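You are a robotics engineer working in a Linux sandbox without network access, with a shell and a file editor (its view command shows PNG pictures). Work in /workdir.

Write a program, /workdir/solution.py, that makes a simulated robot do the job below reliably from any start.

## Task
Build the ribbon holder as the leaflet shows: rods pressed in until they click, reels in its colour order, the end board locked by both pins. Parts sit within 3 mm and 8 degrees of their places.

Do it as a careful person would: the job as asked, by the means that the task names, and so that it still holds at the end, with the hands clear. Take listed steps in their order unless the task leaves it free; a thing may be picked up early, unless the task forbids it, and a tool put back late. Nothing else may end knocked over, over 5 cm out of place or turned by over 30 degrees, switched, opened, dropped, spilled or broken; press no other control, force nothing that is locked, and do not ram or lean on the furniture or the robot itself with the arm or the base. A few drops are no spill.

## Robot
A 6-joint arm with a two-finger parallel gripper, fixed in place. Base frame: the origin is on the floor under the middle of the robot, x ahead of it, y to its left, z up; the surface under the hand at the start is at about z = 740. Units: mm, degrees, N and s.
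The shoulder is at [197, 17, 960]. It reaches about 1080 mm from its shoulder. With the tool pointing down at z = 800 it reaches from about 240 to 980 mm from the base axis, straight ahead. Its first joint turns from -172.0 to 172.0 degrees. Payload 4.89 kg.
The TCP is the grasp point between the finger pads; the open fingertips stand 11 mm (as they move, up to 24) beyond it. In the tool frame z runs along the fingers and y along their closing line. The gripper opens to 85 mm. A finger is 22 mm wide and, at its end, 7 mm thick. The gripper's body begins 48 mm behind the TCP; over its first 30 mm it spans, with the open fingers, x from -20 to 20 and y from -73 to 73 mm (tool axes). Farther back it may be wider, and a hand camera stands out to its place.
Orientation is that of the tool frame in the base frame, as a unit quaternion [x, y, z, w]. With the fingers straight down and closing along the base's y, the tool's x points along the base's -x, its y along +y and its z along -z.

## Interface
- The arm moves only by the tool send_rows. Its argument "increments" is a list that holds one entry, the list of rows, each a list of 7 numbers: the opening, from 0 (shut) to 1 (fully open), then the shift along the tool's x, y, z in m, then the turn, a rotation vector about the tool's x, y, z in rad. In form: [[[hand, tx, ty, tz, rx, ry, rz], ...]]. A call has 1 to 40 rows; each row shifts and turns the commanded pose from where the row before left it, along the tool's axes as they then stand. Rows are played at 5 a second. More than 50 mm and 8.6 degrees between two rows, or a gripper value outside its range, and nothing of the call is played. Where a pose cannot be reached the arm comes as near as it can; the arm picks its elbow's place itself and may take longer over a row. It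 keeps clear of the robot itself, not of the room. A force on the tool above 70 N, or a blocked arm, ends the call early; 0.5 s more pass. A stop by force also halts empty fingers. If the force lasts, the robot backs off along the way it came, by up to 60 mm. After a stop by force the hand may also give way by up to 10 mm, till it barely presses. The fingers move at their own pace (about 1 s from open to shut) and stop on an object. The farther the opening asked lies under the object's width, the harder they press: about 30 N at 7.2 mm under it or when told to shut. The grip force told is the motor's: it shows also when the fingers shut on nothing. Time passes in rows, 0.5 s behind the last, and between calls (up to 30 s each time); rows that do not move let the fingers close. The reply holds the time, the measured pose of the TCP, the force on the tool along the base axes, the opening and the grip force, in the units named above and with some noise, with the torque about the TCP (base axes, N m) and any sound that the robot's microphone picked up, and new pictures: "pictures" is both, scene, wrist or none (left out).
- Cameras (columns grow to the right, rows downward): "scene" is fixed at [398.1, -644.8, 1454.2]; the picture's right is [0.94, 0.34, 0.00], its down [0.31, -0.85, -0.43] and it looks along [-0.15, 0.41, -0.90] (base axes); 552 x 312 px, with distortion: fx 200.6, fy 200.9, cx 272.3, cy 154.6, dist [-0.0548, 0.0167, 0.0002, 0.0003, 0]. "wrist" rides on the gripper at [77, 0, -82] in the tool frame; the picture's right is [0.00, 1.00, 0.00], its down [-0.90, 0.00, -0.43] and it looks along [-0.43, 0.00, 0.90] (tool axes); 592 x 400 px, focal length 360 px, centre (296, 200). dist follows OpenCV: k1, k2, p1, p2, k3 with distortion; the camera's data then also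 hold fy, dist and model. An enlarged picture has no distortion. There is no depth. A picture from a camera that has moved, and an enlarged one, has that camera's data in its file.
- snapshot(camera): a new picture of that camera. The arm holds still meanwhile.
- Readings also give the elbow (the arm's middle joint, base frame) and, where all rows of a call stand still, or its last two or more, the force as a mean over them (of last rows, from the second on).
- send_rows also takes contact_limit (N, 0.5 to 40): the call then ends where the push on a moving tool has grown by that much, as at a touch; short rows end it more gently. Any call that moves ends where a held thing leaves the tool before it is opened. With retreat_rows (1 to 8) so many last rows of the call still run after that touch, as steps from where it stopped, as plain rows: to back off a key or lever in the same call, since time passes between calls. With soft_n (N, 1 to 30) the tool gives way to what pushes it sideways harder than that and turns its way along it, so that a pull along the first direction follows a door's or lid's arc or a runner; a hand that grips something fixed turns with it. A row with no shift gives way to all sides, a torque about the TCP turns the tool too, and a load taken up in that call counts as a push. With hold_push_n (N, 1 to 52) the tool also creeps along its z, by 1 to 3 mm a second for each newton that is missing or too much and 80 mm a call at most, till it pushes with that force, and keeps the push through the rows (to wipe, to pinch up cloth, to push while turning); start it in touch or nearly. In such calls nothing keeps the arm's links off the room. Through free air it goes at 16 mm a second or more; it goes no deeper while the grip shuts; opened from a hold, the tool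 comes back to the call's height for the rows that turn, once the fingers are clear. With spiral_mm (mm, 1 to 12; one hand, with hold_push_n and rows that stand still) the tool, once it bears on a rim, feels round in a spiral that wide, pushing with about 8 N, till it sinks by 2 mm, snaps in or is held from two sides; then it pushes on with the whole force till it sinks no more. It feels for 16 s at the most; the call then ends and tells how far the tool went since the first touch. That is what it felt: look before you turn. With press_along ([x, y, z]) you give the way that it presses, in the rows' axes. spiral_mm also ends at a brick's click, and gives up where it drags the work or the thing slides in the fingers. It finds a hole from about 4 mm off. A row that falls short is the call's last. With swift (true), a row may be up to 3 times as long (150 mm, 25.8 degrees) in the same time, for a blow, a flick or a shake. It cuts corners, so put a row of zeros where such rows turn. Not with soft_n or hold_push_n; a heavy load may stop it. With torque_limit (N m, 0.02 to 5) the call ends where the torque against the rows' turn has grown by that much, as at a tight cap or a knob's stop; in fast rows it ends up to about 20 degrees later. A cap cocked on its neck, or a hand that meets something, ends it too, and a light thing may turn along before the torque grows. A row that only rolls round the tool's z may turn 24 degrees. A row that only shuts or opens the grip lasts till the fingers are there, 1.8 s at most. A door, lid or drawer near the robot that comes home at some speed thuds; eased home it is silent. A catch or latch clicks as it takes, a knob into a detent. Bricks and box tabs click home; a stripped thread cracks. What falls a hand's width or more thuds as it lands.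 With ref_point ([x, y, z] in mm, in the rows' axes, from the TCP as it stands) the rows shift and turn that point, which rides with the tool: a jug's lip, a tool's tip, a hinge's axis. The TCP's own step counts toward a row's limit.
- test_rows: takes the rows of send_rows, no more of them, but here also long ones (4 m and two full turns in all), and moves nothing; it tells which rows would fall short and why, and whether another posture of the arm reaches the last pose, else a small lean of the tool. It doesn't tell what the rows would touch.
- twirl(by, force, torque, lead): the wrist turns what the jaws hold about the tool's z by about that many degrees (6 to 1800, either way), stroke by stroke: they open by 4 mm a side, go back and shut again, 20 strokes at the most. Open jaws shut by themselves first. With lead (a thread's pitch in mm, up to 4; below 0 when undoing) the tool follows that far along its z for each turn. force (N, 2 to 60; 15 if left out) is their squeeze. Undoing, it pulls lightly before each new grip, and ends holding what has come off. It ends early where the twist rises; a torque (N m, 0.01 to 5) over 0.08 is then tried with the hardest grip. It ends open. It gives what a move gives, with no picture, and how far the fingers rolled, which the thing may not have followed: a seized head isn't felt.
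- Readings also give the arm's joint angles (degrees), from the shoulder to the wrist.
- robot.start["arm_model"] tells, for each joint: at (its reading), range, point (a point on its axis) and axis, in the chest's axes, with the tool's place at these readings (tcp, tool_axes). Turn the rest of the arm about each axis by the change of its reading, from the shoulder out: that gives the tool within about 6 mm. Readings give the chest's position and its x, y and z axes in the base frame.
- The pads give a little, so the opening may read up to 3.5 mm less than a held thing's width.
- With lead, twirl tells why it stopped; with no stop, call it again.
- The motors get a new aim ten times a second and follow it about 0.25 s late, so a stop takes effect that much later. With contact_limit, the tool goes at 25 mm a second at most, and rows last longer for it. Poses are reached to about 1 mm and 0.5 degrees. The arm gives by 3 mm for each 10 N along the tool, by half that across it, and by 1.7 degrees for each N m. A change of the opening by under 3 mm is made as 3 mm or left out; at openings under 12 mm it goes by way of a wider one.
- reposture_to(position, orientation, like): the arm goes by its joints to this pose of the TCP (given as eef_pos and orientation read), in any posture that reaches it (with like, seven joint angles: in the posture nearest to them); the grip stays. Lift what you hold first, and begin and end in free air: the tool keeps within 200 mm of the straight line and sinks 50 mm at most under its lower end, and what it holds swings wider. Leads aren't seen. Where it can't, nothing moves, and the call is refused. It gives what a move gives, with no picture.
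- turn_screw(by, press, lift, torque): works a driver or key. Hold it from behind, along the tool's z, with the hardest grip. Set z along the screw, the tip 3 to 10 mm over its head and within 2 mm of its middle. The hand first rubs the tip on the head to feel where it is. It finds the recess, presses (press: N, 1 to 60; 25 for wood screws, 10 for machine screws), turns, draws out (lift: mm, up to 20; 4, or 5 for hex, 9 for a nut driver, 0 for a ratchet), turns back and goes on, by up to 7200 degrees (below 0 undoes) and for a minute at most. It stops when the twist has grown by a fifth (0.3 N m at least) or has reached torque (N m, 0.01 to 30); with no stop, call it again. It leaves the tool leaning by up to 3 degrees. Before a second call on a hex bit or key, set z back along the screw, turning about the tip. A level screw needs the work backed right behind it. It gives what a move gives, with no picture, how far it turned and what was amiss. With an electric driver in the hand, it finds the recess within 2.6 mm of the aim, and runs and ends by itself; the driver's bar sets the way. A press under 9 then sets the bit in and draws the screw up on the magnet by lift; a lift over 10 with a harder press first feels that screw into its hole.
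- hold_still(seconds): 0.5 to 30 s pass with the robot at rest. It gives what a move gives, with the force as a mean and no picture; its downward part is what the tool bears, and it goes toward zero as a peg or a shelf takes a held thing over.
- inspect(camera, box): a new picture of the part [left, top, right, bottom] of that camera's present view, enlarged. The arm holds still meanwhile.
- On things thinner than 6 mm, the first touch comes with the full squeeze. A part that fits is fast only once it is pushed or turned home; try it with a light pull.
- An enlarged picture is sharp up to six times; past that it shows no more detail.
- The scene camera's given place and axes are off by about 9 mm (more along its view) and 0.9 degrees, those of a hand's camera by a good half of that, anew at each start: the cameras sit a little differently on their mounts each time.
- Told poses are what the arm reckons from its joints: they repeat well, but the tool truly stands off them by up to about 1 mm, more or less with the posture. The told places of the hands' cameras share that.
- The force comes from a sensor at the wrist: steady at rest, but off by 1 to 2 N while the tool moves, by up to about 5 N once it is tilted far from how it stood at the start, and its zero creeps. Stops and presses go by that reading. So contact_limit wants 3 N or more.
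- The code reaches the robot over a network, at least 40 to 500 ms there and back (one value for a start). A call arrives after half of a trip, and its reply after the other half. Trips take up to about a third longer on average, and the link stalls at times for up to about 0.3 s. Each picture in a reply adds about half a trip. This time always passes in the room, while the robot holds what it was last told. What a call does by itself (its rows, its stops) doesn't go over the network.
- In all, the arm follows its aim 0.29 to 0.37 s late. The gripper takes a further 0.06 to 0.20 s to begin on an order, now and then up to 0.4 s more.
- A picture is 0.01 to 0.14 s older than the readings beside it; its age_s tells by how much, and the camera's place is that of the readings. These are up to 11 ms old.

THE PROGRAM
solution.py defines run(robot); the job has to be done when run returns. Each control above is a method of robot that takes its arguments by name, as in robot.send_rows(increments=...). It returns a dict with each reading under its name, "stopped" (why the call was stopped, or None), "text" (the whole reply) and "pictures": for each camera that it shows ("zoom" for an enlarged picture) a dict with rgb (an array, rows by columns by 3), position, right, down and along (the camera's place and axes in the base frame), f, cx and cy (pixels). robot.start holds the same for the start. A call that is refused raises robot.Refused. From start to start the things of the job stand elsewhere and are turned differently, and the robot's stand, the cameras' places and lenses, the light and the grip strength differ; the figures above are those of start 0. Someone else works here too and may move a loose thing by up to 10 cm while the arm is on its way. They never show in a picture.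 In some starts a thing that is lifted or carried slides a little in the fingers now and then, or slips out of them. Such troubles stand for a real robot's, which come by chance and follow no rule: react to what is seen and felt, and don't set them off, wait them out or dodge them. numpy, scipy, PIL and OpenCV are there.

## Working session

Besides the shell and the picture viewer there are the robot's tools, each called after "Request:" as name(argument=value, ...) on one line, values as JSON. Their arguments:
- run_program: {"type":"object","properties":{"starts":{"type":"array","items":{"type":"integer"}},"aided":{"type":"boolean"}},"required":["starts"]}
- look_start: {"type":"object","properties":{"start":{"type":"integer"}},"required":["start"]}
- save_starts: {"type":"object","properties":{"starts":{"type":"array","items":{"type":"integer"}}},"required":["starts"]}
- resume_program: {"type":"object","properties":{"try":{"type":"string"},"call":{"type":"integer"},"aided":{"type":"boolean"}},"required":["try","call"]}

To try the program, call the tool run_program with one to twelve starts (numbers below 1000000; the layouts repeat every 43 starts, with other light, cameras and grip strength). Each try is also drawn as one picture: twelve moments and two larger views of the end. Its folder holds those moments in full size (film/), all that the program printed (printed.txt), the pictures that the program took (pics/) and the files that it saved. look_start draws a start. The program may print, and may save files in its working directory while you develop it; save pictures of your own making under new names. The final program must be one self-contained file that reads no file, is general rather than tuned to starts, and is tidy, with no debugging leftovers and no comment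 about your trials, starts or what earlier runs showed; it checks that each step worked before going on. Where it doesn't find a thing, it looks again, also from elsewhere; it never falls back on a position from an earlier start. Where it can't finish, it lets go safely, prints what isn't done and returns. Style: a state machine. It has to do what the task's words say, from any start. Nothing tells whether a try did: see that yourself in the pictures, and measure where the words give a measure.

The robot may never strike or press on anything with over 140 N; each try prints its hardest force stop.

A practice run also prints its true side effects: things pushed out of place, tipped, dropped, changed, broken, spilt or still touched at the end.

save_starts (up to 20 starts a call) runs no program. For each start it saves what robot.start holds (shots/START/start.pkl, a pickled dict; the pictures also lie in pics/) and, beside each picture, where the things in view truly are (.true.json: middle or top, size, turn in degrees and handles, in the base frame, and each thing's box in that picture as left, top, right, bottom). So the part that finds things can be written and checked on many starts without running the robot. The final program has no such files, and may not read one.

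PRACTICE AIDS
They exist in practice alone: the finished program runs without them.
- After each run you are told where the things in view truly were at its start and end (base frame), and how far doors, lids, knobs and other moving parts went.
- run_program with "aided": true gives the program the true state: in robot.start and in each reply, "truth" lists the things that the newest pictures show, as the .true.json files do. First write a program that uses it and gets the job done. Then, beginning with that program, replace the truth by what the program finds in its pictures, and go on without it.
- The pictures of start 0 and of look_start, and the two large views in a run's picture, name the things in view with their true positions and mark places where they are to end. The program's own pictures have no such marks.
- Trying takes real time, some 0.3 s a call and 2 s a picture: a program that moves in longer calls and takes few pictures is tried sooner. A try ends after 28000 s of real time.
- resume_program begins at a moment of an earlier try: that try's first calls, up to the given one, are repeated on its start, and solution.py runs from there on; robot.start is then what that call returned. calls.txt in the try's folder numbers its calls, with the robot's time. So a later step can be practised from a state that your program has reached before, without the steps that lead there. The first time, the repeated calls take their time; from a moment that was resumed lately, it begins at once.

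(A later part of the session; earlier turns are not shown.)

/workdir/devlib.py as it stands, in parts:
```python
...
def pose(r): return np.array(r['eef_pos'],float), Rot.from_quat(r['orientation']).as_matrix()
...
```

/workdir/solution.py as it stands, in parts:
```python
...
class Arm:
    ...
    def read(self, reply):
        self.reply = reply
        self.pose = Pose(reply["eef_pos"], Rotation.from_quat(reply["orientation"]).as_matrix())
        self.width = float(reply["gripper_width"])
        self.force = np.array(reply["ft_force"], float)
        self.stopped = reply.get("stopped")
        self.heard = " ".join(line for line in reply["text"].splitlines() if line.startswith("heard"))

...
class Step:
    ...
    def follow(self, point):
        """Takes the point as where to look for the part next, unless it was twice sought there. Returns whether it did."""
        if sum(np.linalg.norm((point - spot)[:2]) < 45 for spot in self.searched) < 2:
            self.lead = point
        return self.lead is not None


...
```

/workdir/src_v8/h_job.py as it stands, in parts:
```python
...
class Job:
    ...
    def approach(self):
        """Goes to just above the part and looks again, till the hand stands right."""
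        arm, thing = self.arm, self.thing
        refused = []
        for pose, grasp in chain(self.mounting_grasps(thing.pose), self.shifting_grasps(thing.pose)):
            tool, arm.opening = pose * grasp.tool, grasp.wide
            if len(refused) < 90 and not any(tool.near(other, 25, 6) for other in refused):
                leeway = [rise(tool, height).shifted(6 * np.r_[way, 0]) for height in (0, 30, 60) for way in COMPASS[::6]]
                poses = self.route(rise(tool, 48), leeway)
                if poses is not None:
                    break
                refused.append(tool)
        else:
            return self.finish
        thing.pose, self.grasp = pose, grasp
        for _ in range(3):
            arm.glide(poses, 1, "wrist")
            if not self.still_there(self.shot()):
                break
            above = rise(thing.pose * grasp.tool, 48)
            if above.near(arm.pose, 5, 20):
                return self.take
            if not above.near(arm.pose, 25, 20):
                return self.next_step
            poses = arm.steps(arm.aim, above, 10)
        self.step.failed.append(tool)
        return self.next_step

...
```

```bash
cd /workdir && sed -n 356,562p src/h_job.py
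```

```text
    def release(self, lift=0.0):
        """Takes the load off the held part, opens the fingers a little and draws them away."""
        arm = self.arm
        arm.move(arm.pose.shifted(lift * UP))
        self.thing.pose, self.thing.shots, self.held = arm.pose * self.held, [], None
        arm.grip(self.grasp.off)
        arm.move(arm.aim * Pose((0, 0, -45)), pace=10)

    # ------------------------------------------------------------ states: mounting it

    def tool_at(self, shift):
        """The tool pose that has the held part at that shift from its place."""
        return self.site * self.mounting.shifted(np.array(shift, float)) * self.held.inv()

    def off_place(self):
        """The held part's present shift from its place."""
        return self.site.local((self.arm.pose * self.held).p) - self.mounting.p

    def measure(self, shot):
        """Finds in one shot how the part lies in the fingers, and the holder behind it. Returns whether it could."""
        shape, tool = self.thing.shape, shot.tool
        share, pose = find_in_hand(shot, shape, tool * self.held)
        if share < 0.35:
            return False
        self.held = tool.inv() * pose
        others = [thing.body for thing in self.room.mounted] + [shape.at(pose)]
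        guess = Guess(self.room.holder, (1.2, 1.2, 0.5), (0.05, 0.05, 0.25))
        self.site = fit_edges([shot], HOLDER, guess, (9, 7, 5, 4, 3, 2), others)
        return True

    def carry(self):
        """Brings the part before its place and measures it there, till the two agree."""
        shape, self.site = self.step.shape, self.room.holder
        for _ in range(3):
            self.mounting = self.mounting_for(self.held, 1.2) or self.mounting_for(self.held, 0.0)
            if self.mounting is None:
                break
            outside, entry = way_in(shape, self.mounting)
            self.go(self.tool_at(outside), "wrist")
            if not self.measure(self.shot()):
                break
            if self.tool_at(outside).near(self.arm.pose, 4, 3):
                self.arm.trim(self.tool_at(entry))
                return getattr(self, "fit_" + shape.kind)
        return self.put_down

    def fit_rod(self):
        arm = self.arm
        arm.feel(self.tool_at((6, 0, 0)), 11, 3)
        if self.off_place()[0] > 10:
            return self.back_off
        self.step.clicked = "snap" in arm.heard
        arm.feel(self.tool_at((-9, 0, 0)), 24, 3)
        self.step.clicked |= "snap" in arm.heard
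        return self.let_go

    def slide_on(self, height, limit):
        """Slides the held part along the rods, giving way where they push it aside, and trims it to its place."""
        arm, free = self.arm, self.arm.force
        for _ in range(5):
            arrived = arm.feel(self.tool_at((0, 0, height)), limit, 4)
            aside = (arm.force - free) @ self.site.R * (0, 1, 1)
            if arrived or self.off_place()[0] < 2 or np.linalg.norm(aside) < 1.5:
                break
            self.site = self.site.shifted(self.site.R @ unit(aside))
            arm.move(self.tool_at((self.off_place()[0], 0, height)))
        if arrived and 0.3 < abs(self.off_place()[0]) < 3:
            arm.aim, arm.agreed = arm.pose, 1
            arm.feel(self.tool_at(self.off_place() * (0, 1, 1)), limit, 4)
        return self.back_off if self.off_place()[0] > 5 else self.let_go

    def fit_reel(self):
        return self.slide_on(0, 8)

    def fit_board(self):
        """Stands the board on the plate and grips it anew, which sets it level, then slides it over the rods."""
        arm = self.arm
        ahead = way_in(BOARD, self.mounting)[1][0]
        if arm.feel(self.tool_at((ahead, 0, -7)), 4, 1):
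            return self.back_off
        standing = self.site * self.mounting.shifted(self.off_place() * (1, 1, 0))
        arm.grip(self.grasp.on + 5)
        if not arm.pose.near(standing * self.grasp.tool, 3, 3):
            arm.feel(standing * self.grasp.tool, 4, 3)
        arm.grip(0)
        self.held, arm.held_width = arm.pose.inv() * standing, arm.width
        arm.trim(self.tool_at((ahead, 0, 0.4)))
        return self.slide_on(0.4, 10)

    def fit_pin(self):
        """Lowers the pin into its hole. Where it stands on the rim, tries a little to each side."""
        arm = self.arm
        for x, y in ((0, 0), (1.1, 0), (-1.1, 0), (0, 1.1), (0, -1.1)):
            if x or y:
                arm.feel(self.tool_at((x, y, 16)), 20, 3)
            arm.feel(self.tool_at((x, y, -5)), 8, 1.5)
            if self.off_place()[2] < 5:
                return self.let_go
        return self.back_off

    def back_off(self):
        """The part did not go in: draws it out again, to measure it again or to take it anew."""
        self.jams += 1
        entry = way_in(self.step.shape, self.mounting)[1]
        self.arm.feel(self.tool_at(self.off_place() * (1 + self.step.inward) - self.step.inward * np.abs(entry)), 20)
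        return self.carry if self.jams < 3 and self.step.shape is not ROD else self.put_down

    def let_go(self):
        self.left_at = self.arm.pose
        self.release()
        return self.check

    def check(self):
        """Looks whether the part is in its place. If not, it is shifted there or else sought, to be taken anew."""
        room, step, proud = self.room, self.step, None
        for yaws in ((0, -30, 30), (-60, 60, -90)):
            shot = self.look_at(room.holder.at(step.place.p), 215, yaws) if proud is None else None
            proud = proud if shot is None else room.stands_proud(step, shot)
        if proud is not None:
            self.proud, (slack, most_presses) = proud, SEATING[step.shape.kind]
            if step.shape is BOARD and proud < -2.2 and self.left_at and not step.presses:
                return self.draw_back
            if proud < slack + 0.5 * step.presses and (step.clicked or step.shape is not ROD):
                self.thing.pose, step.done = room.holder * step.place, True
                room.mounted.append(self.thing)
                return self.next_step
            if step.presses < most_presses:
                return self.press
        step.follow(self.thing.pose.p)
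        return self.next_step

    def draw_back(self):
        """Takes the board again where it was let go, too far in, and draws it out to its place."""
        arm, tool, self.left_at = self.arm, self.left_at, None
        away = Pose((0, 0, -45))
        self.go(tool * away)
        if arm.feel(tool, 5) or arm.pose.gap(tool)[0] < 2.5:
            arm.grip(0)
            arm.feel(tool.shifted(-(self.proud + 0.5) * self.room.holder.R[:, 0]), 10, 1)
            arm.grip(self.grasp.off)
        arm.move(arm.aim * away, pace=10)
        return self.check

    def press(self):
        """Pushes the part the rest of its way with the shut fingers."""
        arm, step = self.arm, self.step
        step.presses += 1
        arm.grip(0)
        home, inward = self.room.holder * pusher(step), self.room.holder.R @ step.inward
        before = home.shifted(-(self.proud + 8) * inward)
        self.go(before.shifted(45 * UP))
        arm.feel(before, 5)
        force, beyond = (38, 13) if step.shape is ROD else (10, 0.5)
        firm = not arm.feel(home.shifted(beyond * inward), force, 3)
        step.clicked |= firm or "snap" in arm.heard
        arm.move(before, before.shifted(45 * UP))
        return self.check

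    # ------------------------------------------------------------ states: trouble, and the end

    def after_slip(self):
        """The part has left the fingers: it may have stayed on its way in, else it lies near."""
        arm, thing = self.arm, self.thing
        print(f"The {self.step.name} has left the fingers; looking for it.")
        thing.pose, thing.shots, self.held = arm.pose * self.held, [], None
        arm.feel(arm.aim.shifted(45 * UP), 15)
        arm.grip(self.grasp.wide)
        off = self.room.holder.local(thing.pose.p) - self.step.place.p
        if np.linalg.norm(off) < np.linalg.norm(way_in(thing.shape, self.step.place)[1]):
            return self.check
        self.step.follow(thing.pose.p)
        return self.next_step

    def after_bump(self):
        """A move or a look has failed: draws a held part off the rods, rises clear and tries the step again."""
        arm = self.arm
        self.bumps += 1
        print(f"A move or a look has failed ({arm.stopped or 'no stop'}); getting clear.")
        if self.bumps > MOST_BUMPS:
            return self.finish if self.bumps < MOST_BUMPS + 4 else self.report
        if self.held is not None:
            self.thing.pose = arm.pose * self.held
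            arm.feel(arm.aim.shifted(self.room.way_out(self.thing)), 20)
        arm.feel(arm.aim.shifted(40 * UP), 15)
        if self.held is None:
            return self.next_step if self.steps[0].tries else self.seek_holder
        return self.carry if self.bumps % 2 and self.grasp.mounts else self.put_down

    def finish(self):
        """Leaves nothing in the hand and lifts it clear."""
        arm = self.arm
        if self.held is not None:
            arm.held_width = None
            arm.feel(Pose((*arm.aim.p[:2], TABLE_Z + 10), arm.aim.R), 4, 3)
            self.release(0.5)
        arm.feel(Pose((*arm.aim.p[:2], max(arm.aim.p[2], TABLE_Z + 200)), arm.aim.R), 10)
        return self.report

    def report(self):
        missing = [step.name for step in self.steps if not step.done]
        print("Not done: " + ", ".join(missing) if missing else "The ribbon holder is built.")
        return None


def run(robot):
    Job(robot).run()
```

```bash
cd /workdir && grep -n "def follow" -B25 -A16 src/*.py
```

```text
src/g_holds.py-1-
src/g_holds.py-2-
src/g_holds.py-3-# ---------------------------------------------------------------- the steps and the ways to hold their parts
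src/g_holds.py-4-
src/g_holds.py-5-class Step:
src/g_holds.py-6-    """One part of the leaflet, with its place in the holder's frame."""
src/g_holds.py-7-
src/g_holds.py-8-    def __init__(self, name, shape, place):
src/g_holds.py-9-        self.name, self.shape, self.place = name, shape, place
src/g_holds.py-10-        self.inward = -UP if shape is PIN else np.array([-1.0, 0, 0])
src/g_holds.py-11-        self.done = self.clicked = False
src/g_holds.py-12-        self.tries = self.presses = 0
src/g_holds.py-13-        self.lead = self.views = None
src/g_holds.py-14-        self.searched, self.failed = [], []
src/g_holds.py-15-
src/g_holds.py:16:    def follow(self, point):
src/g_holds.py-17-        """Takes the point as where to look for the part next, unless it was twice sought there. Returns whether it did."""
src/g_holds.py-18-        if sum(np.linalg.norm((point - spot)[:2]) < 45 for spot in self.searched) < 2:
src/g_holds.py-19-            self.lead = point
src/g_holds.py-20-        return self.lead is not None
src/g_holds.py-21-
src/g_holds.py-22-
src/g_holds.py-23-def leaflet_steps():
src/g_holds.py-24-    sides = ((1, "far"), (-1, "near"))
src/g_holds.py-25-    pin_axes = np.array([[0, 0, 1], [0, -1, 0], [1, 0, 0]], float)
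src/g_holds.py-26-    return ([Step(name + " rod", ROD, Pose((ROD_END - 68.5, side * ROD_Y, ROD_Z))) for side, name in sides]
src/g_holds.py-27-            + [Step(colour + " reel", reel_shape(colour, width), Pose((x, side * ROD_Y, ROD_Z)))
src/g_holds.py-28-               for colour, width, side, x in REELS]
src/g_holds.py-29-            + [Step("end board", BOARD, Pose((BOARD_X, 0, PLATE_TOP + 36)))]
src/g_holds.py-30-            + [Step(name + " pin", PIN, Pose((PIN_X, side * PIN_Y, PLATE_TOP + 10.5), pin_axes)) for side, name in sides])
src/g_holds.py-31-
src/g_holds.py-32-
```

```bash
cd /workdir && cp -r src src_v9 && python3 - <<'E'
p='src/h_job.py'
s=open(p).read()
old="""                refused.append(tool)
        else:
            return self.finish
"""
new="""                refused.append(tool)
        else:
            self.room.loose.remove(thing)
            self.step.failed = []
            return self.next_step if self.step.follow(thing.pose.p) else self.give_up
"""
assert old in s
s=s.replace(old,new.replace("self.give_up","self.finish"))
s=s.replace('''        """Goes to just above the part and looks again, till the hand stands right."""''','''        """Goes to just above the part and looks again, till the hand stands right. With no way to it, seeks it anew."""''')
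open(p,'w').write(s)
E
./build.sh && awk '{ if (length($0)>125) print FILENAME": "FNR": "length($0) }' solution.py; wc -l solution.py; grep -n "open(\|trace\|pickle\|truth\|imwrite" solution.py; python3 -m pyflakes solution.py 2>&1 | head
```

```text
solution.py: 931: 126
2080 solution.py
python3.13: No module named pyflakes
```

```bash
cd /workdir && sed -n 926,936p solution.py; grep -n "$(sed -n 931p solution.py | cut -c1-60 | sed 's/[][\.*^$]/\\&/g')" src/*.py | cut -c1-60
```

```text
    leaning = [rot_z(yaw) @ rot_y(-lift) for lift, step in ((25, 18), (50, 24), (72, 45)) for yaw in range(0, 360, step)]
    return [(level, lying + leaning + [STANDING]) for level in ((8, 22, 36) if shape is PIN else (16, 34, 56, 84, 112))]


def find_round(shot, shape, others, hidden, fallen):
    """Reels or pins of the shape's colour, as (support, pose). A ribbon's checks make a patch only with their gaps closed."""
    size = shape.radius * shot.f / (shot.camera.p[2] - TABLE_Z - shape.radius)
    most = 22 if shape is PIN or fallen else 12
    middles, sightings = [], []
    for gap in (1,) if shape is PIN else (1, 0.45 * size):
        found = [outline.mean(0) for outline in patches(shot, shape.colour, gap, 0.3 * size ** 2, hidden)
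src/e_find.py:114:    """Reels or pins of the shape's colour
```

```bash
cd /workdir && sed -i "s/    \"\"\"Reels or pins of the shape's colour, as (support, pose). A ribbon's checks make a patch only with their gaps closed.\"\"\"/    \"\"\"Reels or pins of that colour, as (support, pose). A ribbon's checks make a patch only with their gaps closed.\"\"\"/" src/e_find.py && ./build.sh && awk '{ if (length($0)>125) print FILENAME": "FNR": "length($0) }' solution.py; cp solution.py solution_047_clean.py; sed -n 1,40p solution.py; grep -n "#" solution.py | cut -c1-160
```

```text
"""Builds the ribbon holder as its leaflet shows: two rods, seven reels, the end board and two pins.

All things are found by fitting their shapes to pictures of the hand camera. Each part is looked at
before it is taken, measured in the fingers before it is put in, and looked at again in its place.
Units are mm, degrees and N. The class Job, at the end, is the state machine.
"""
from functools import lru_cache
from itertools import chain, islice, product

import cv2
import numpy as np
from scipy.ndimage import distance_transform_edt
from scipy.spatial.transform import Rotation

UP = np.array([0.0, 0.0, 1.0])
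TABLE_Z = 740.0


# ---------------------------------------------------------------- geometry

def unit(v):
    v = np.asarray(v, float)
    return v / np.maximum(np.linalg.norm(v, axis=-1, keepdims=True), 1e-12)


def turn(rotvec):
    return Rotation.from_rotvec(rotvec).as_matrix()


def rotvec_of(R):
    return Rotation.from_matrix(R).as_rotvec()


def rot_x(deg):
    c, s = np.cos(np.radians(deg)), np.sin(np.radians(deg))
    return np.array([[1, 0, 0], [0, c, -s], [0, s, c]])


def rot_y(deg):
    c, s = np.cos(np.radians(deg)), np.sin(np.radians(deg))
19:# ---------------------------------------------------------------- geometry
185:# ---------------------------------------------------------------- the parts
186:# Holder frame: the origin is on the table under the middle of the upright's inner face,
187:# x runs along the rods to their free ends and z points up. Round parts lie along their x.
195:# The leaflet's steps 3 to 9: colour, width, side of the holder, middle along the rod.
329:# ---------------------------------------------------------------- the hand
379:# ---------------------------------------------------------------- the arm
555:# ---------------------------------------------------------------- pictures
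628:# colour: middle hue, half range of the hue, least saturation
646:# ---------------------------------------------------------------- fitting a shape to pictures
760:# ---------------------------------------------------------------- finding the holder
820:# ---------------------------------------------------------------- finding loose parts
1111:# ---------------------------------------------------------------- finding a part in the fingers
1155:# kind: how far off it may have been taken, across the fingers, and how much better a slid pose has to fit
1169:# ---------------------------------------------------------------- what is where
1171:# The rest's frame: x points to the slot in which the board stands; the rods lie in grooves, their pegs the other way.
1178:# kind: how high over the table its lowest point may be: on the table, in its seat, on a plate
1180:# kind: the share of its outline that a picture has to bear out
1355:# ---------------------------------------------------------------- the steps and the ways to hold their parts
1385:# kind: the opening on the part, before taking it, and after letting it go
1519:# ---------------------------------------------------------------- the job
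1522:# kind: how far a part may be seen to stand out of its place, and how often it is pressed if it stands out farther
1524:# what a fit raises where a picture shows too little of a shape
1552:    # ------------------------------------------------------------ moving and looking
1615:    # ------------------------------------------------------------ planning
1685:    # ------------------------------------------------------------ states: getting to know the room
1748:    # ------------------------------------------------------------ states: taking a part
1883:    # ------------------------------------------------------------ states: mounting it
2033:    # ------------------------------------------------------------ states: trouble, and the end
```

Request:
run_program(starts=[849178,46664,657990,464015,625022,836977,279522,735750,333509,906502,418770,708501], aided=false)

```text
start 849178: the program ran to its end; ended at 436 s after 260 calls; force stops 0; side effects: none; picture: runs/047_start849178/film.png
truly, at the start (base frame, mm): locking pin middle [364.0, -678.0, 761.0], turned 65.0 degrees; locking pin middle [256.0, -767.0, 761.0], turned 92.0 degrees; end board middle [82.0, -592.0, 791.0], turned -138.0 degrees; red ribbon reel middle [681.0, -271.0, 776.0], turned 122.0 degrees; yellow ribbon reel middle [546.0, -267.0, 776.0], turned 122.0 degrees; green ribbon reel middle [727.0, -233.0, 776.0], turned 122.0 degrees; blue ribbon reel middle [602.0, -221.0, 776.0], turned 122.0 degrees; purple ribbon reel middle [587.0, -348.0, 776.0], turned 122.0 degrees; orange ribbon reel middle [658.0, -176.0, 776.0], turned 122.0 degrees; pink ribbon reel middle [635.0, -308.0, 776.0], turned 122.0 degrees; holder rod middle [119.0, -486.0,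 771.0], turned 40.0 degrees; holder rod middle [153.0, -524.0, 771.0], turned 40.0 degrees; rod rest middle [135.0, -543.0, 755.0], turned -138.0 degrees
truly, at the end (base frame, mm): locking pin middle [395.0, -506.0, 764.0], turned 65.0 degrees; locking pin middle [308.0, -418.0, 764.0], turned 92.0 degrees; end board middle [363.0, -451.0, 790.0], turned -135.0 degrees; red ribbon reel middle [405.0, -354.0, 791.0], turned -45.0 degrees; yellow ribbon reel middle [387.0, -372.0, 791.0], turned -39.0 degrees; green ribbon reel middle [369.0, -390.0, 791.0], turned -44.0 degrees; blue ribbon reel middle [350.0, -409.0, 791.0], turned -45.0 degrees; purple ribbon reel middle [456.0, -411.0, 791.0], turned 120.0 degrees; orange ribbon reel middle [431.0, -436.0, 791.0], turned 135.0 degrees; pink ribbon reel middle [407.0, -461.0, 791.0], turned 126.0 degrees; holder rod middle [375.0, -384.0, 792.0], turned -38.0 degrees; holder rod middle [429.0, -438.0, 792.0], turned 108.0 degrees; rod rest middle [135.0, -543.0, 755.0], turned -138.0 degrees; ribbon holder leaflet middle [658.0, -556.0, 873.0], turned -127.0 degrees; reel cradle middle [630.0, -256.0, 748.0], turned -141.0 degrees
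The ribbon holder is built.

start 46664: the program ran to its end; ended at 568 s after 288 calls; force stops 0; side effects: none; picture: runs/047_start46664/film.png
truly, at the start (base frame, mm): locking pin middle [533.0, 326.0, 761.0], turned -174.0 degrees; locking pin middle [447.0, 92.0, 766.0], turned -97.0 degrees; end board middle [378.0, 16.0, 791.0], turned -97.0 degrees; red ribbon reel middle [393.0, 755.0, 776.0], turned -158.0 degrees; yellow ribbon reel middle [366.0, 623.0, 776.0], turned -158.0 degrees; green ribbon reel middle [364.0, 807.0, 776.0], turned -158.0 degrees; blue ribbon reel middle [331.0, 685.0, 776.0], turned -158.0 degrees; purple ribbon reel middle [453.0, 648.0, 776.0], turned -158.0 degrees; orange ribbon reel middle [296.0, 748.0, 776.0], turned -158.0 degrees; pink ribbon reel middle [422.0, 703.0, 776.0], turned -158.0 degrees; holder rod middle [337.0, 120.0, 771.0], turned 81.0 degrees; holder rod middle [389.0, 114.0, 771.0], turned 81.0 degrees; rod rest middle [388.0, 87.0, 755.0], turned -97.0 degrees; ribbon holder leaflet middle [705.0, 412.0, 873.0], turned -91.0 degrees
truly, at the end (base frame, mm): locking pin middle [487.0, 372.0, 764.0], turned -174.0 degrees; locking pin middle [363.0, 372.0, 764.0], turned -96.0 degrees; end board middle [425.0, 388.0, 790.0], turned -90.0 degrees; red ribbon reel middle [387.0, 486.0, 791.0], turned 1.0 degrees; yellow ribbon reel middle [387.0, 460.0, 791.0], turned 1.0 degrees; green ribbon reel middle [387.0, 432.0, 791.0], turned 2.0 degrees; blue ribbon reel middle [387.0, 407.0, 791.0], turned 0.0 degrees; purple ribbon reel middle [463.0, 481.0, 791.0], turned 175.0 degrees; orange ribbon reel middle [463.0, 446.0, 791.0], turned 175.0 degrees; pink ribbon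 reel middle [463.0, 411.0, 791.0], turned 174.0 degrees; holder rod middle [387.0, 443.0, 792.0], turned 2.0 degrees; holder rod middle [463.0, 443.0, 792.0], turned 174.0 degrees; rod rest middle [388.0, 87.0, 755.0], turned -97.0 degrees; ribbon holder leaflet middle [705.0, 412.0, 873.0], turned -91.0 degrees; reel cradle middle [369.0, 707.0, 748.0], turned -61.0 degrees
The green reel has left the fingers; looking for it.
The ribbon holder is built.

start 657990: the program ran to its end; ended at 463 s after 257 calls; force stops 0; side effects: none; picture: runs/047_start657990/film.png
truly, at the start (base frame, mm): locking pin middle [609.0, 263.0, 761.0], turned 79.0 degrees; locking pin middle [416.0, 176.0, 766.0], turned -84.0 degrees; end board middle [367.0, 86.0, 791.0], turned -84.0 degrees; red ribbon reel middle [390.0, 722.0, 776.0], turned 178.0 degrees; yellow ribbon reel middle [313.0, 612.0, 776.0], turned 178.0 degrees; green ribbon reel middle [384.0, 782.0, 776.0], turned 178.0 degrees; blue ribbon reel middle [306.0, 683.0, 776.0], turned 178.0 degrees; purple ribbon reel middle [403.0, 601.0, 776.0], turned 178.0 degrees; orange ribbon reel middle [299.0, 755.0, 776.0], turned 178.0 degrees; pink ribbon reel middle [396.0, 663.0, 776.0], turned 178.0 degrees; holder rod middle [303.0, 178.0, 771.0], turned 95.0 degrees; holder rod middle [355.0, 184.0, 771.0], turned 95.0 degrees
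truly, at the end (base frame, mm): locking pin middle [487.0, 372.0, 764.0], turned 79.0 degrees; locking pin middle [363.0, 372.0, 764.0], turned -85.0 degrees; end board middle [425.0, 388.0, 790.0], turned -90.0 degrees; red ribbon reel middle [387.0, 486.0, 791.0], turned 7.0 degrees; yellow ribbon reel middle [387.0, 459.0, 791.0], turned 1.0 degrees; green ribbon reel middle [387.0, 433.0, 791.0], turned 6.0 degrees; blue ribbon reel middle [387.0, 407.0, 791.0], turned 7.0 degrees; purple ribbon reel middle [463.0, 481.0, 791.0], turned 180.0 degrees; orange ribbon reel middle [463.0, 447.0, 791.0], turned 179.0 degrees; pink ribbon reel middle [463.0, 411.0, 791.0], turned 179.0 degrees; holder rod middle [387.0, 443.0, 792.0], turned 7.0 degrees; holder rod middle [463.0, 443.0, 792.0], turned 2.0 degrees; rod rest middle [360.0, 158.0, 755.0], turned -84.0 degrees; ribbon holder leaflet middle [662.0, 526.0, 873.0], turned -85.0 degrees; reel cradle middle [350.0, 688.0, 748.0], turned -84.0 degrees
The ribbon holder is built.

start 464015: the program ran to its end; ended at 640 s after 303 calls; force stops 0; side effects: none; picture: runs/047_start464015/film.png
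truly, at the start (base frame, mm): locking pin middle [446.0, -584.0, 761.0], turned -28.0 degrees; locking pin middle [266.0, -624.0, 761.0], turned 95.0 degrees; end board middle [218.0, -484.0, 791.0], turned 176.0 degrees; red ribbon reel middle [889.0, -435.0, 776.0], turned 86.0 degrees; yellow ribbon reel middle [781.0, -354.0, 776.0], turned 86.0 degrees; green ribbon reel middle [948.0, -431.0, 776.0], turned 86.0 degrees; blue ribbon reel middle [853.0, -349.0, 776.0], turned 86.0 degrees; purple ribbon reel middle [767.0, -443.0, 776.0], turned 86.0 degrees; orange ribbon reel middle [924.0, -344.0, 776.0], turned 86.0 degrees; pink ribbon reel middle [830.0, -439.0, 776.0], turned 86.0 degrees; holder rod middle [320.0, -438.0, 771.0], turned -6.0 degrees; holder rod middle [316.0, -490.0, 771.0], turned -6.0 degrees; rod rest middle [290.0, -490.0, 755.0], turned 176.0 degrees
truly, at the end (base frame, mm): locking pin middle [522.0, -587.0, 764.0], turned -28.0 degrees; locking pin middle [522.0, -463.0, 764.0], turned 95.0 degrees; end board middle [538.0, -525.0, 790.0], turned 0.0 degrees; red ribbon reel middle [636.0, -487.0, 791.0], turned -88.0 degrees; yellow ribbon reel middle [610.0, -487.0, 791.0], turned -90.0 degrees; green ribbon reel middle [585.0, -487.0, 791.0], turned -85.0 degrees; blue ribbon reel middle [558.0, -487.0, 791.0], turned -90.0 degrees; purple ribbon reel middle [632.0, -563.0, 791.0], turned 82.0 degrees; orange ribbon reel middle [596.0, -563.0, 791.0], turned 83.0 degrees; pink ribbon reel middle [561.0, -563.0, 791.0], turned 89.0 degrees; holder rod middle [593.0, -487.0, 792.0], turned -86.0 degrees; holder rod middle [593.0, -563.0, 792.0], turned 81.0 degrees; rod rest middle [290.0, -490.0, 755.0], turned 176.0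 degrees; ribbon holder leaflet middle [608.0, -820.0, 873.0], turned 167.0 degrees; reel cradle middle [856.0, -393.0, 748.0], turned -176.0 degrees
Setting the near rod down, to take it anew.
The green reel has left the fingers; looking for it.
The ribbon holder is built.

start 625022: the program ran to its end; ended at 525 s after 280 calls; force stops 0; side effects: none; picture: runs/047_start625022/film.png
truly, at the start (base frame, mm): locking pin middle [583.0, 169.0, 761.0], turned 14.0 degrees; locking pin middle [460.0, 180.0, 766.0], turned -111.0 degrees; end board middle [376.0, 122.0, 791.0], turned -111.0 degrees; red ribbon reel middle [387.0, 736.0, 776.0], turned 161.0 degrees; yellow ribbon reel middle [280.0, 654.0, 776.0], turned 161.0 degrees; green ribbon reel middle [399.0, 795.0, 776.0], turned 161.0 degrees; blue ribbon reel middle [295.0, 724.0, 776.0], turned 161.0 degrees; purple ribbon reel middle [363.0, 617.0, 776.0], turned 161.0 degrees; orange ribbon reel middle [309.0, 795.0, 776.0], turned 161.0 degrees; pink ribbon reel middle [375.0, 678.0, 776.0], turned 161.0 degrees; holder rod middle [360.0, 234.0, 771.0], turned 68.0 degrees; holder rod middle [409.0, 215.0, 771.0], turned 68.0 degrees; rod rest middle [401.0, 190.0, 755.0], turned -111.0 degrees; ribbon holder leaflet middle [686.0, 499.0, 873.0], turned -95.0 degrees
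truly, at the end (base frame, mm): locking pin middle [363.0, 372.0, 764.0], turned 14.0 degrees; locking pin middle [487.0, 372.0, 764.0], turned -112.0 degrees; end board middle [425.0, 387.0, 790.0], turned -90.0 degrees; red ribbon reel middle [387.0, 486.0, 791.0], turned 1.0 degrees; yellow ribbon reel middle [387.0, 459.0, 791.0], turned 176.0 degrees; green ribbon reel middle [387.0, 433.0, 791.0], turned 0.0 degrees; blue ribbon reel middle [387.0, 408.0, 791.0], turned -179.0 degrees; purple ribbon reel middle [463.0, 482.0, 791.0], turned 173.0 degrees; orange ribbon reel middle [463.0, 448.0, 791.0], turned 179.0 degrees; pink ribbon reel middle [463.0, 411.0, 791.0], turned 180.0 degrees; holder rod middle [387.0, 443.0, 792.0], turned 177.0 degrees; holder rod middle [463.0, 443.0, 792.0], turned 171.0 degrees; rod rest middle [401.0, 190.0, 755.0], turned -111.0 degrees; ribbon holder leaflet middle [686.0, 499.0, 873.0], turned -95.0 degrees; reel cradle middle [338.0, 716.0, 748.0], turned -101.0 degrees
The blue reel has left the fingers; looking for it.
The ribbon holder is built.

start 836977: the program ran to its end; ended at 523 s after 280 calls; force stops 0; side effects: none; picture: runs/047_start836977/film.png
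truly, at the start (base frame, mm): locking pin middle [328.0, -600.0, 761.0], turned -33.0 degrees; locking pin middle [209.0, -561.0, 761.0], turned 96.0 degrees; end board middle [111.0, -354.0, 791.0], turned 161.0 degrees; red ribbon reel middle [728.0, -417.0, 776.0], turned 69.0 degrees; yellow ribbon reel middle [649.0, -308.0, 776.0], turned 69.0 degrees; green ribbon reel middle [787.0, -431.0, 776.0], turned 69.0 degrees; blue ribbon reel middle [719.0, -325.0, 776.0], turned 69.0 degrees; purple ribbon reel middle [609.0, -389.0, 776.0], turned 69.0 degrees; orange ribbon reel middle [789.0, -341.0, 776.0], turned 69.0 degrees; pink ribbon reel middle [671.0, -404.0, 776.0], turned 69.0 degrees; holder rod middle [222.0, -334.0, 771.0], turned -21.0 degrees; holder rod middle [205.0, -384.0, 771.0], turned -21.0 degrees; rod rest middle [180.0, -377.0, 755.0], turned 161.0 degrees
truly, at the end (base frame, mm): locking pin middle [372.0, -413.0, 764.0], turned -33.0 degrees; locking pin middle [372.0, -537.0, 764.0], turned 95.0 degrees; end board middle [388.0, -476.0, 790.0], turned 0.0 degrees; red ribbon reel middle [486.0, -437.0, 791.0], turned -90.0 degrees; yellow ribbon reel middle [461.0, -437.0, 791.0], turned -90.0 degrees; green ribbon reel middle [433.0, -437.0, 791.0], turned -89.0 degrees; blue ribbon reel middle [407.0, -437.0, 791.0], turned -89.0 degrees; purple ribbon reel middle [482.0, -513.0, 791.0], turned -84.0 degrees; orange ribbon reel middle [447.0, -513.0, 791.0], turned 89.0 degrees; pink ribbon reel middle [412.0, -513.0, 791.0], turned -84.0 degrees; holder rod middle [443.0, -437.0, 792.0], turned -89.0 degrees; holder rod middle [443.0, -513.0, 792.0], turned -85.0 degrees; rod rest middle [180.0, -377.0, 755.0], turned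 161.0 degrees; ribbon holder leaflet middle [427.0, -783.0, 873.0], turned -171.0 degrees; reel cradle middle [709.0, -367.0, 748.0], turned 167.0 degrees
The ribbon holder is built.

start 279522: the program ran to its end; ended at 513 s after 264 calls; force stops 0; side effects: none; picture: runs/047_start279522/film.png
truly, at the start (base frame, mm): locking pin middle [552.0, 373.0, 761.0], turned 92.0 degrees; locking pin middle [375.0, 272.0, 766.0], turned -92.0 degrees; end board middle [314.0, 190.0, 791.0], turned -92.0 degrees; red ribbon reel middle [376.0, 775.0, 776.0], turned 160.0 degrees; yellow ribbon reel middle [268.0, 694.0, 776.0], turned 160.0 degrees; green ribbon reel middle [389.0, 833.0, 776.0], turned 160.0 degrees; blue ribbon reel middle [283.0, 765.0, 776.0], turned 160.0 degrees; purple ribbon reel middle [349.0, 656.0, 776.0], turned 160.0 degrees; orange ribbon reel middle [299.0, 835.0, 776.0], turned 160.0 degrees; pink ribbon reel middle [363.0, 717.0, 776.0], turned 160.0 degrees; holder rod middle [263.0, 290.0, 771.0], turned 86.0 degrees; holder rod middle [315.0, 288.0, 771.0], turned 86.0 degrees; rod rest middle [316.0, 262.0, 755.0], turned -92.0 degrees; ribbon holder leaflet middle [742.0, 526.0, 873.0], turned -87.0 degrees; reel cradle middle [326.0, 755.0, 748.0], turned -103.0 degrees
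truly, at the end (base frame, mm): locking pin middle [487.0, 422.0, 764.0], turned 91.0 degrees; locking pin middle [363.0, 422.0, 764.0], turned -92.0 degrees; end board middle [425.0, 438.0, 790.0], turned -90.0 degrees; red ribbon reel middle [387.0, 536.0, 791.0], turned 5.0 degrees; yellow ribbon reel middle [387.0, 509.0, 791.0], turned 4.0 degrees; green ribbon reel middle [387.0, 484.0, 791.0], turned 1.0 degrees; blue ribbon reel middle [387.0, 457.0, 791.0], turned 1.0 degrees; purple ribbon reel middle [463.0, 532.0, 791.0], turned 163.0 degrees; orange ribbon reel middle [463.0, 496.0, 791.0], turned 180.0 degrees; pink ribbon reel middle [463.0, 461.0, 791.0], turned 180.0 degrees; holder rod middle [387.0, 493.0, 792.0], turned 5.0 degrees; holder rod middle [463.0, 493.0, 792.0], turned 148.0 degrees; rod rest middle [316.0, 262.0, 755.0], turned -92.0 degrees; reel cradle middle [326.0, 755.0, 748.0], turned -103.0 degrees; ribbon holder leaflet middle [742.0, 526.0, 873.0], turned -87.0 degrees
The ribbon holder is built.

start 735750: the program ran to its end; ended at 466 s after 283 calls; force stops 0; side effects: none; picture: runs/047_start735750/film.png
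truly, at the start (base frame, mm): locking pin middle [534.0, 262.0, 761.0], turned 131.0 degrees; locking pin middle [408.0, 308.0, 766.0], turned -105.0 degrees; end board middle [331.0, 242.0, 791.0], turned -105.0 degrees; red ribbon reel middle [373.0, 803.0, 776.0], turned 161.0 degrees; yellow ribbon reel middle [266.0, 720.0, 776.0], turned 161.0 degrees; green ribbon reel middle [385.0, 861.0, 776.0], turned 161.0 degrees; blue ribbon reel middle [280.0, 791.0, 776.0], turned 161.0 degrees; purple ribbon reel middle [348.0, 683.0, 776.0], turned 161.0 degrees; orange ribbon reel middle [295.0, 861.0, 776.0], turned 161.0 degrees; pink ribbon reel middle [361.0, 745.0, 776.0], turned 161.0 degrees; holder rod middle [304.0, 352.0, 771.0], turned 73.0 degrees; holder rod middle [354.0, 338.0, 771.0], turned 73.0 degrees; rod rest middle [349.0, 312.0, 755.0], turned -105.0 degrees; ribbon holder leaflet middle [729.0, 600.0, 873.0], turned -84.0 degrees
truly, at the end (base frame, mm): locking pin middle [363.0, 472.0, 764.0], turned 131.0 degrees; locking pin middle [487.0, 472.0, 764.0], turned -106.0 degrees; end board middle [425.0, 488.0, 790.0], turned -90.0 degrees; red ribbon reel middle [387.0, 586.0, 791.0], turned 3.0 degrees; yellow ribbon reel middle [387.0, 560.0, 791.0], turned -180.0 degrees; green ribbon reel middle [387.0, 534.0, 791.0], turned 3.0 degrees; blue ribbon reel middle [387.0, 507.0, 791.0], turned 3.0 degrees; purple ribbon reel middle [463.0, 581.0, 791.0], turned 4.0 degrees; orange ribbon reel middle [463.0, 547.0, 791.0], turned 151.0 degrees; pink ribbon reel middle [463.0, 513.0, 791.0], turned 179.0 degrees; holder rod middle [387.0, 543.0, 792.0], turned 3.0 degrees; holder rod middle [463.0, 543.0, 792.0], turned 3.0 degrees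; rod rest middle [349.0, 312.0, 755.0], turned -105.0 degrees; reel cradle middle [323.0, 782.0, 748.0], turned -102.0 degrees; ribbon holder leaflet middle [729.0, 600.0, 873.0], turned -84.0 degrees
The yellow reel has left the fingers; looking for it.
The ribbon holder is built.

start 333509: the program ran to its end; ended at 644 s after 290 calls; force stops 0; side effects: none; picture: runs/047_start333509/film.png
truly, at the start (base frame, mm): locking pin middle [197.0, -558.0, 761.0], turned 110.0 degrees; locking pin middle [96.0, -615.0, 761.0], turned -163.0 degrees; end board middle [114.0, -348.0, 791.0], turned 165.0 degrees; red ribbon reel middle [734.0, -447.0, 776.0], turned 70.0 degrees; yellow ribbon reel middle [654.0, -339.0, 776.0], turned 70.0 degrees; green ribbon reel middle [793.0, -461.0, 776.0], turned 70.0 degrees; blue ribbon reel middle [724.0, -355.0, 776.0], turned 70.0 degrees; purple ribbon reel middle [615.0, -421.0, 776.0], turned 70.0 degrees; orange ribbon reel middle [794.0, -371.0, 776.0], turned 70.0 degrees; pink ribbon reel middle [676.0, -435.0, 776.0], turned 70.0 degrees; holder rod middle [223.0, -320.0, 771.0], turned -17.0 degrees; holder rod middle [210.0, -371.0, 771.0], turned -17.0 degrees
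truly, at the end (base frame, mm): locking pin middle [372.0, -537.0, 764.0], turned 110.0 degrees; locking pin middle [372.0, -413.0, 764.0], turned -163.0 degrees; end board middle [388.0, -474.0, 790.0], turned 0.0 degrees; red ribbon reel middle [486.0, -437.0, 791.0], turned -89.0 degrees; yellow ribbon reel middle [461.0, -437.0, 791.0], turned -89.0 degrees; green ribbon reel middle [434.0, -437.0, 791.0], turned 81.0 degrees; blue ribbon reel middle [407.0, -437.0, 791.0], turned -89.0 degrees; purple ribbon reel middle [481.0, -513.0, 791.0], turned 89.0 degrees; orange ribbon reel middle [446.0, -513.0, 791.0], turned 89.0 degrees; pink ribbon reel middle [412.0, -513.0, 791.0], turned 89.0 degrees; holder rod middle [443.0, -437.0, 792.0], turned 83.0 degrees; holder rod middle [443.0, -513.0, 792.0], turned -81.0 degrees; rod rest middle [184.0, -366.0, 755.0], turned 165.0 degrees; ribbon holder leaflet middle [535.0, -762.0, 873.0], turned -176.0 degrees; reel cradle middle [714.0, -398.0, 748.0], turned 167.0 degrees
The ribbon holder is built.

start 906502: the program ran to its end; ended at 442 s after 263 calls; force stops 0; side effects: none; picture: runs/047_start906502/film.png
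truly, at the start (base frame, mm): locking pin middle [256.0, -630.0, 761.0], turned 168.0 degrees; locking pin middle [112.0, -546.0, 766.0], turned -170.0 degrees; end board middle [19.0, -504.0, 791.0], turned -170.0 degrees; red ribbon reel middle [641.0, -557.0, 776.0], turned 67.0 degrees; yellow ribbon reel middle [566.0, -445.0, 776.0], turned 67.0 degrees; green ribbon reel middle [698.0, -574.0, 776.0], turned 67.0 degrees; blue ribbon reel middle [636.0, -465.0, 776.0], turned 67.0 degrees; purple ribbon reel middle [523.0, -524.0, 776.0], turned 67.0 degrees; orange ribbon reel middle [705.0, -484.0, 776.0], turned 67.0 degrees; pink ribbon reel middle [584.0, -541.0, 776.0], turned 67.0 degrees; holder rod middle [107.0, -434.0, 771.0], turned 8.0 degrees; holder rod middle [116.0, -485.0, 771.0], turned 8.0 degrees; rod rest middle [90.0, -491.0, 755.0], turned -170.0 degrees; pom-pom packet middle [-205.0, -495.0, 749.0], turned -102.0 degrees; ribbon holder leaflet middle [252.0, -831.0, 873.0], turned 176.0 degrees
truly, at the end (base frame, mm): locking pin middle [322.0, -637.0, 764.0], turned 168.0 degrees; locking pin middle [322.0, -513.0, 764.0], turned -170.0 degrees; end board middle [338.0, -575.0, 790.0], turned 0.0 degrees; red ribbon reel middle [436.0, -537.0, 791.0], turned -90.0 degrees; yellow ribbon reel middle [409.0, -537.0, 791.0], turned -90.0 degrees; green ribbon reel middle [383.0, -537.0, 791.0], turned -90.0 degrees; blue ribbon reel middle [357.0, -537.0, 791.0], turned -89.0 degrees; purple ribbon reel middle [432.0, -613.0, 791.0], turned 89.0 degrees; orange ribbon reel middle [396.0, -613.0, 791.0], turned 78.0 degrees; pink ribbon reel middle [361.0, -613.0, 791.0], turned 90.0 degrees; holder rod middle [393.0, -537.0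, 792.0], turned 5.0 degrees; holder rod middle [393.0, -613.0, 792.0], turned 71.0 degrees; rod rest middle [90.0, -491.0, 755.0], turned -170.0 degrees; ribbon holder leaflet middle [252.0, -831.0, 873.0], turned 176.0 degrees; reel cradle middle [624.0, -507.0, 748.0], turned 164.0 degrees
The ribbon holder is built.

start 418770: the program ran to its end; ended at 451 s after 268 calls; force stops 0; side effects: none; picture: runs/047_start418770/film.png
truly, at the start (base frame, mm): locking pin middle [187.0, -558.0, 766.0], turned -179.0 degrees; locking pin middle [137.0, -559.0, 766.0], turned -179.0 degrees; end board middle [52.0, -502.0, 791.0], turned -179.0 degrees; red ribbon reel middle [691.0, -416.0, 776.0], turned 72.0 degrees; yellow ribbon reel middle [606.0, -311.0, 776.0], turned 72.0 degrees; green ribbon reel middle [750.0, -426.0, 776.0], turned 72.0 degrees; blue ribbon reel middle [677.0, -324.0, 776.0], turned 72.0 degrees; purple ribbon reel middle [571.0, -395.0, 776.0], turned 72.0 degrees; orange ribbon reel middle [748.0, -336.0, 776.0], turned 72.0 degrees; pink ribbon reel middle [633.0, -406.0, 776.0], turned 72.0 degrees; holder rod middle [149.0, -447.0, 771.0], turned 0.0 degrees; holder rod middle [150.0, -499.0, 771.0], turned 0.0 degrees; reel cradle middle [669.0, -367.0, 748.0], turned 170.0 degrees
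truly, at the end (base frame, mm): locking pin middle [372.0, -537.0, 764.0], turned -179.0 degrees; locking pin middle [372.0, -413.0, 764.0], turned -179.0 degrees; end board middle [388.0, -476.0, 790.0], turned -180.0 degrees; red ribbon reel middle [486.0, -437.0, 791.0], turned -90.0 degrees; yellow ribbon reel middle [460.0, -437.0, 791.0], turned -89.0 degrees; green ribbon reel middle [435.0, -437.0, 791.0], turned -89.0 degrees; blue ribbon reel middle [408.0, -437.0, 791.0], turned -89.0 degrees; purple ribbon reel middle [482.0, -513.0, 791.0], turned -76.0 degrees; orange ribbon reel middle [446.0, -513.0, 791.0], turned 84.0 degrees; pink ribbon reel middle [412.0, -513.0, 791.0], turned -79.0 degrees; holder rod middle [443.0, -437.0, 792.0], turned -85.0 degrees; holder rod middle [443.0, -513.0, 792.0], turned -82.0 degrees; rod rest middle [124.0, -501.0, 755.0], turned -179.0 degrees; ribbon holder leaflet middle [364.0, -761.0, 873.0], turned 169.0 degrees; reel cradle middle [669.0, -368.0, 748.0], turned 170.0 degrees
The ribbon holder is built.

start 708501: the program ran to its end; ended at 459 s after 267 calls; force stops 0; side effects: none; picture: runs/047_start708501/film.png
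truly, at the start (base frame, mm): locking pin middle [165.0, -532.0, 766.0], turned -179.0 degrees; locking pin middle [122.0, -617.0, 761.0], turned 107.0 degrees; end board middle [30.0, -477.0, 791.0], turned -179.0 degrees; red ribbon reel middle [707.0, -481.0, 776.0], turned 89.0 degrees; yellow ribbon reel middle [596.0, -406.0, 776.0], turned 89.0 degrees; green ribbon reel middle [767.0, -474.0, 776.0], turned 89.0 degrees; blue ribbon reel middle [667.0, -397.0, 776.0], turned 89.0 degrees; purple ribbon reel middle [586.0, -495.0, 776.0], turned 89.0 degrees; orange ribbon reel middle [739.0, -389.0, 776.0], turned 89.0 degrees; pink ribbon reel middle [649.0, -488.0, 776.0], turned 89.0 degrees; holder rod middle [127.0, -421.0, 771.0], turned 0.0 degrees; holder rod middle [128.0, -473.0, 771.0], turned 0.0 degrees
truly, at the end (base frame, mm): locking pin middle [322.0, -463.0, 764.0], turned -179.0 degrees; locking pin middle [322.0, -587.0, 764.0], turned 108.0 degrees; end board middle [338.0, -524.0, 790.0], turned 0.0 degrees; red ribbon reel middle [436.0, -487.0, 791.0], turned -90.0 degrees; yellow ribbon reel middle [410.0, -487.0, 791.0], turned -82.0 degrees; green ribbon reel middle [384.0, -487.0, 791.0], turned -61.0 degrees; blue ribbon reel middle [357.0, -487.0, 791.0], turned -83.0 degrees; purple ribbon reel middle [432.0, -563.0, 791.0], turned 89.0 degrees; orange ribbon reel middle [397.0, -563.0, 791.0], turned 89.0 degrees; pink ribbon reel middle [362.0, -563.0, 791.0], turned -80.0 degrees; holder rod middle [393.0, -487.0, 792.0], turned -82.0 degrees; holder rod middle [393.0, -563.0, 792.0], turned -83.0 degrees; rod rest middle [102.0, -475.0, 755.0], turned -179.0 degrees; ribbon holder leaflet middle [354.0, -817.0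, 873.0], turned 174.0 degrees; reel cradle middle [673.0, -441.0, 748.0], turned -173.0 degrees
The ribbon holder is built.
```

```bash
cd /workdir; ls runs/047_start46664 | head; for d in runs/047_*; do echo $d $(grep -c . $d/calls.txt) "| $(grep -ci 'leant\|blocked\|thud' $d/calls.txt)"; cat $d/printed.txt | tail -5; done; head -20 runs/047_start46664/calls.txt
```

```text
calls.txt
film
film.png
pics
printed.txt
solution.py
runs/047_start279522 264 | 0
The ribbon holder is built.
runs/047_start333509 290 | 0
The ribbon holder is built.
runs/047_start418770 268 | 0
The ribbon holder is built.
runs/047_start464015 303 | 0
Setting the near rod down, to take it anew.
The green reel has left the fingers; looking for it.
The ribbon holder is built.
runs/047_start46664 288 | 0
The green reel has left the fingers; looking for it.
The ribbon holder is built.
runs/047_start625022 280 | 0
The blue reel has left the fingers; looking for it.
The ribbon holder is built.
runs/047_start657990 257 | 0
The ribbon holder is built.
runs/047_start708501 267 | 0
The ribbon holder is built.
runs/047_start735750 283 | 0
The yellow reel has left the fingers; looking for it.
The ribbon holder is built.
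runs/047_start836977 280 | 0
The ribbon holder is built.
runs/047_start849178 260 | 0
The ribbon holder is built.
runs/047_start906502 263 | 0
The ribbon holder is built.
1 0.2 s test_rows
2 3.1 s send_rows
3 3.5 s test_rows
4 6.0 s send_rows
5 6.5 s test_rows
6 8.4 s send_rows
7 8.8 s test_rows
8 11.5 s send_rows
9 11.9 s test_rows
10 14.6 s send_rows
11 15.0 s test_rows
12 17.6 s send_rows
13 18.0 s test_rows
14 19.9 s send_rows
15 20.5 s test_rows
16 23.0 s send_rows
17 23.4 s test_rows
18 26.9 s send_rows
19 27.3 s test_rows
20 30.8 s send_rows
```

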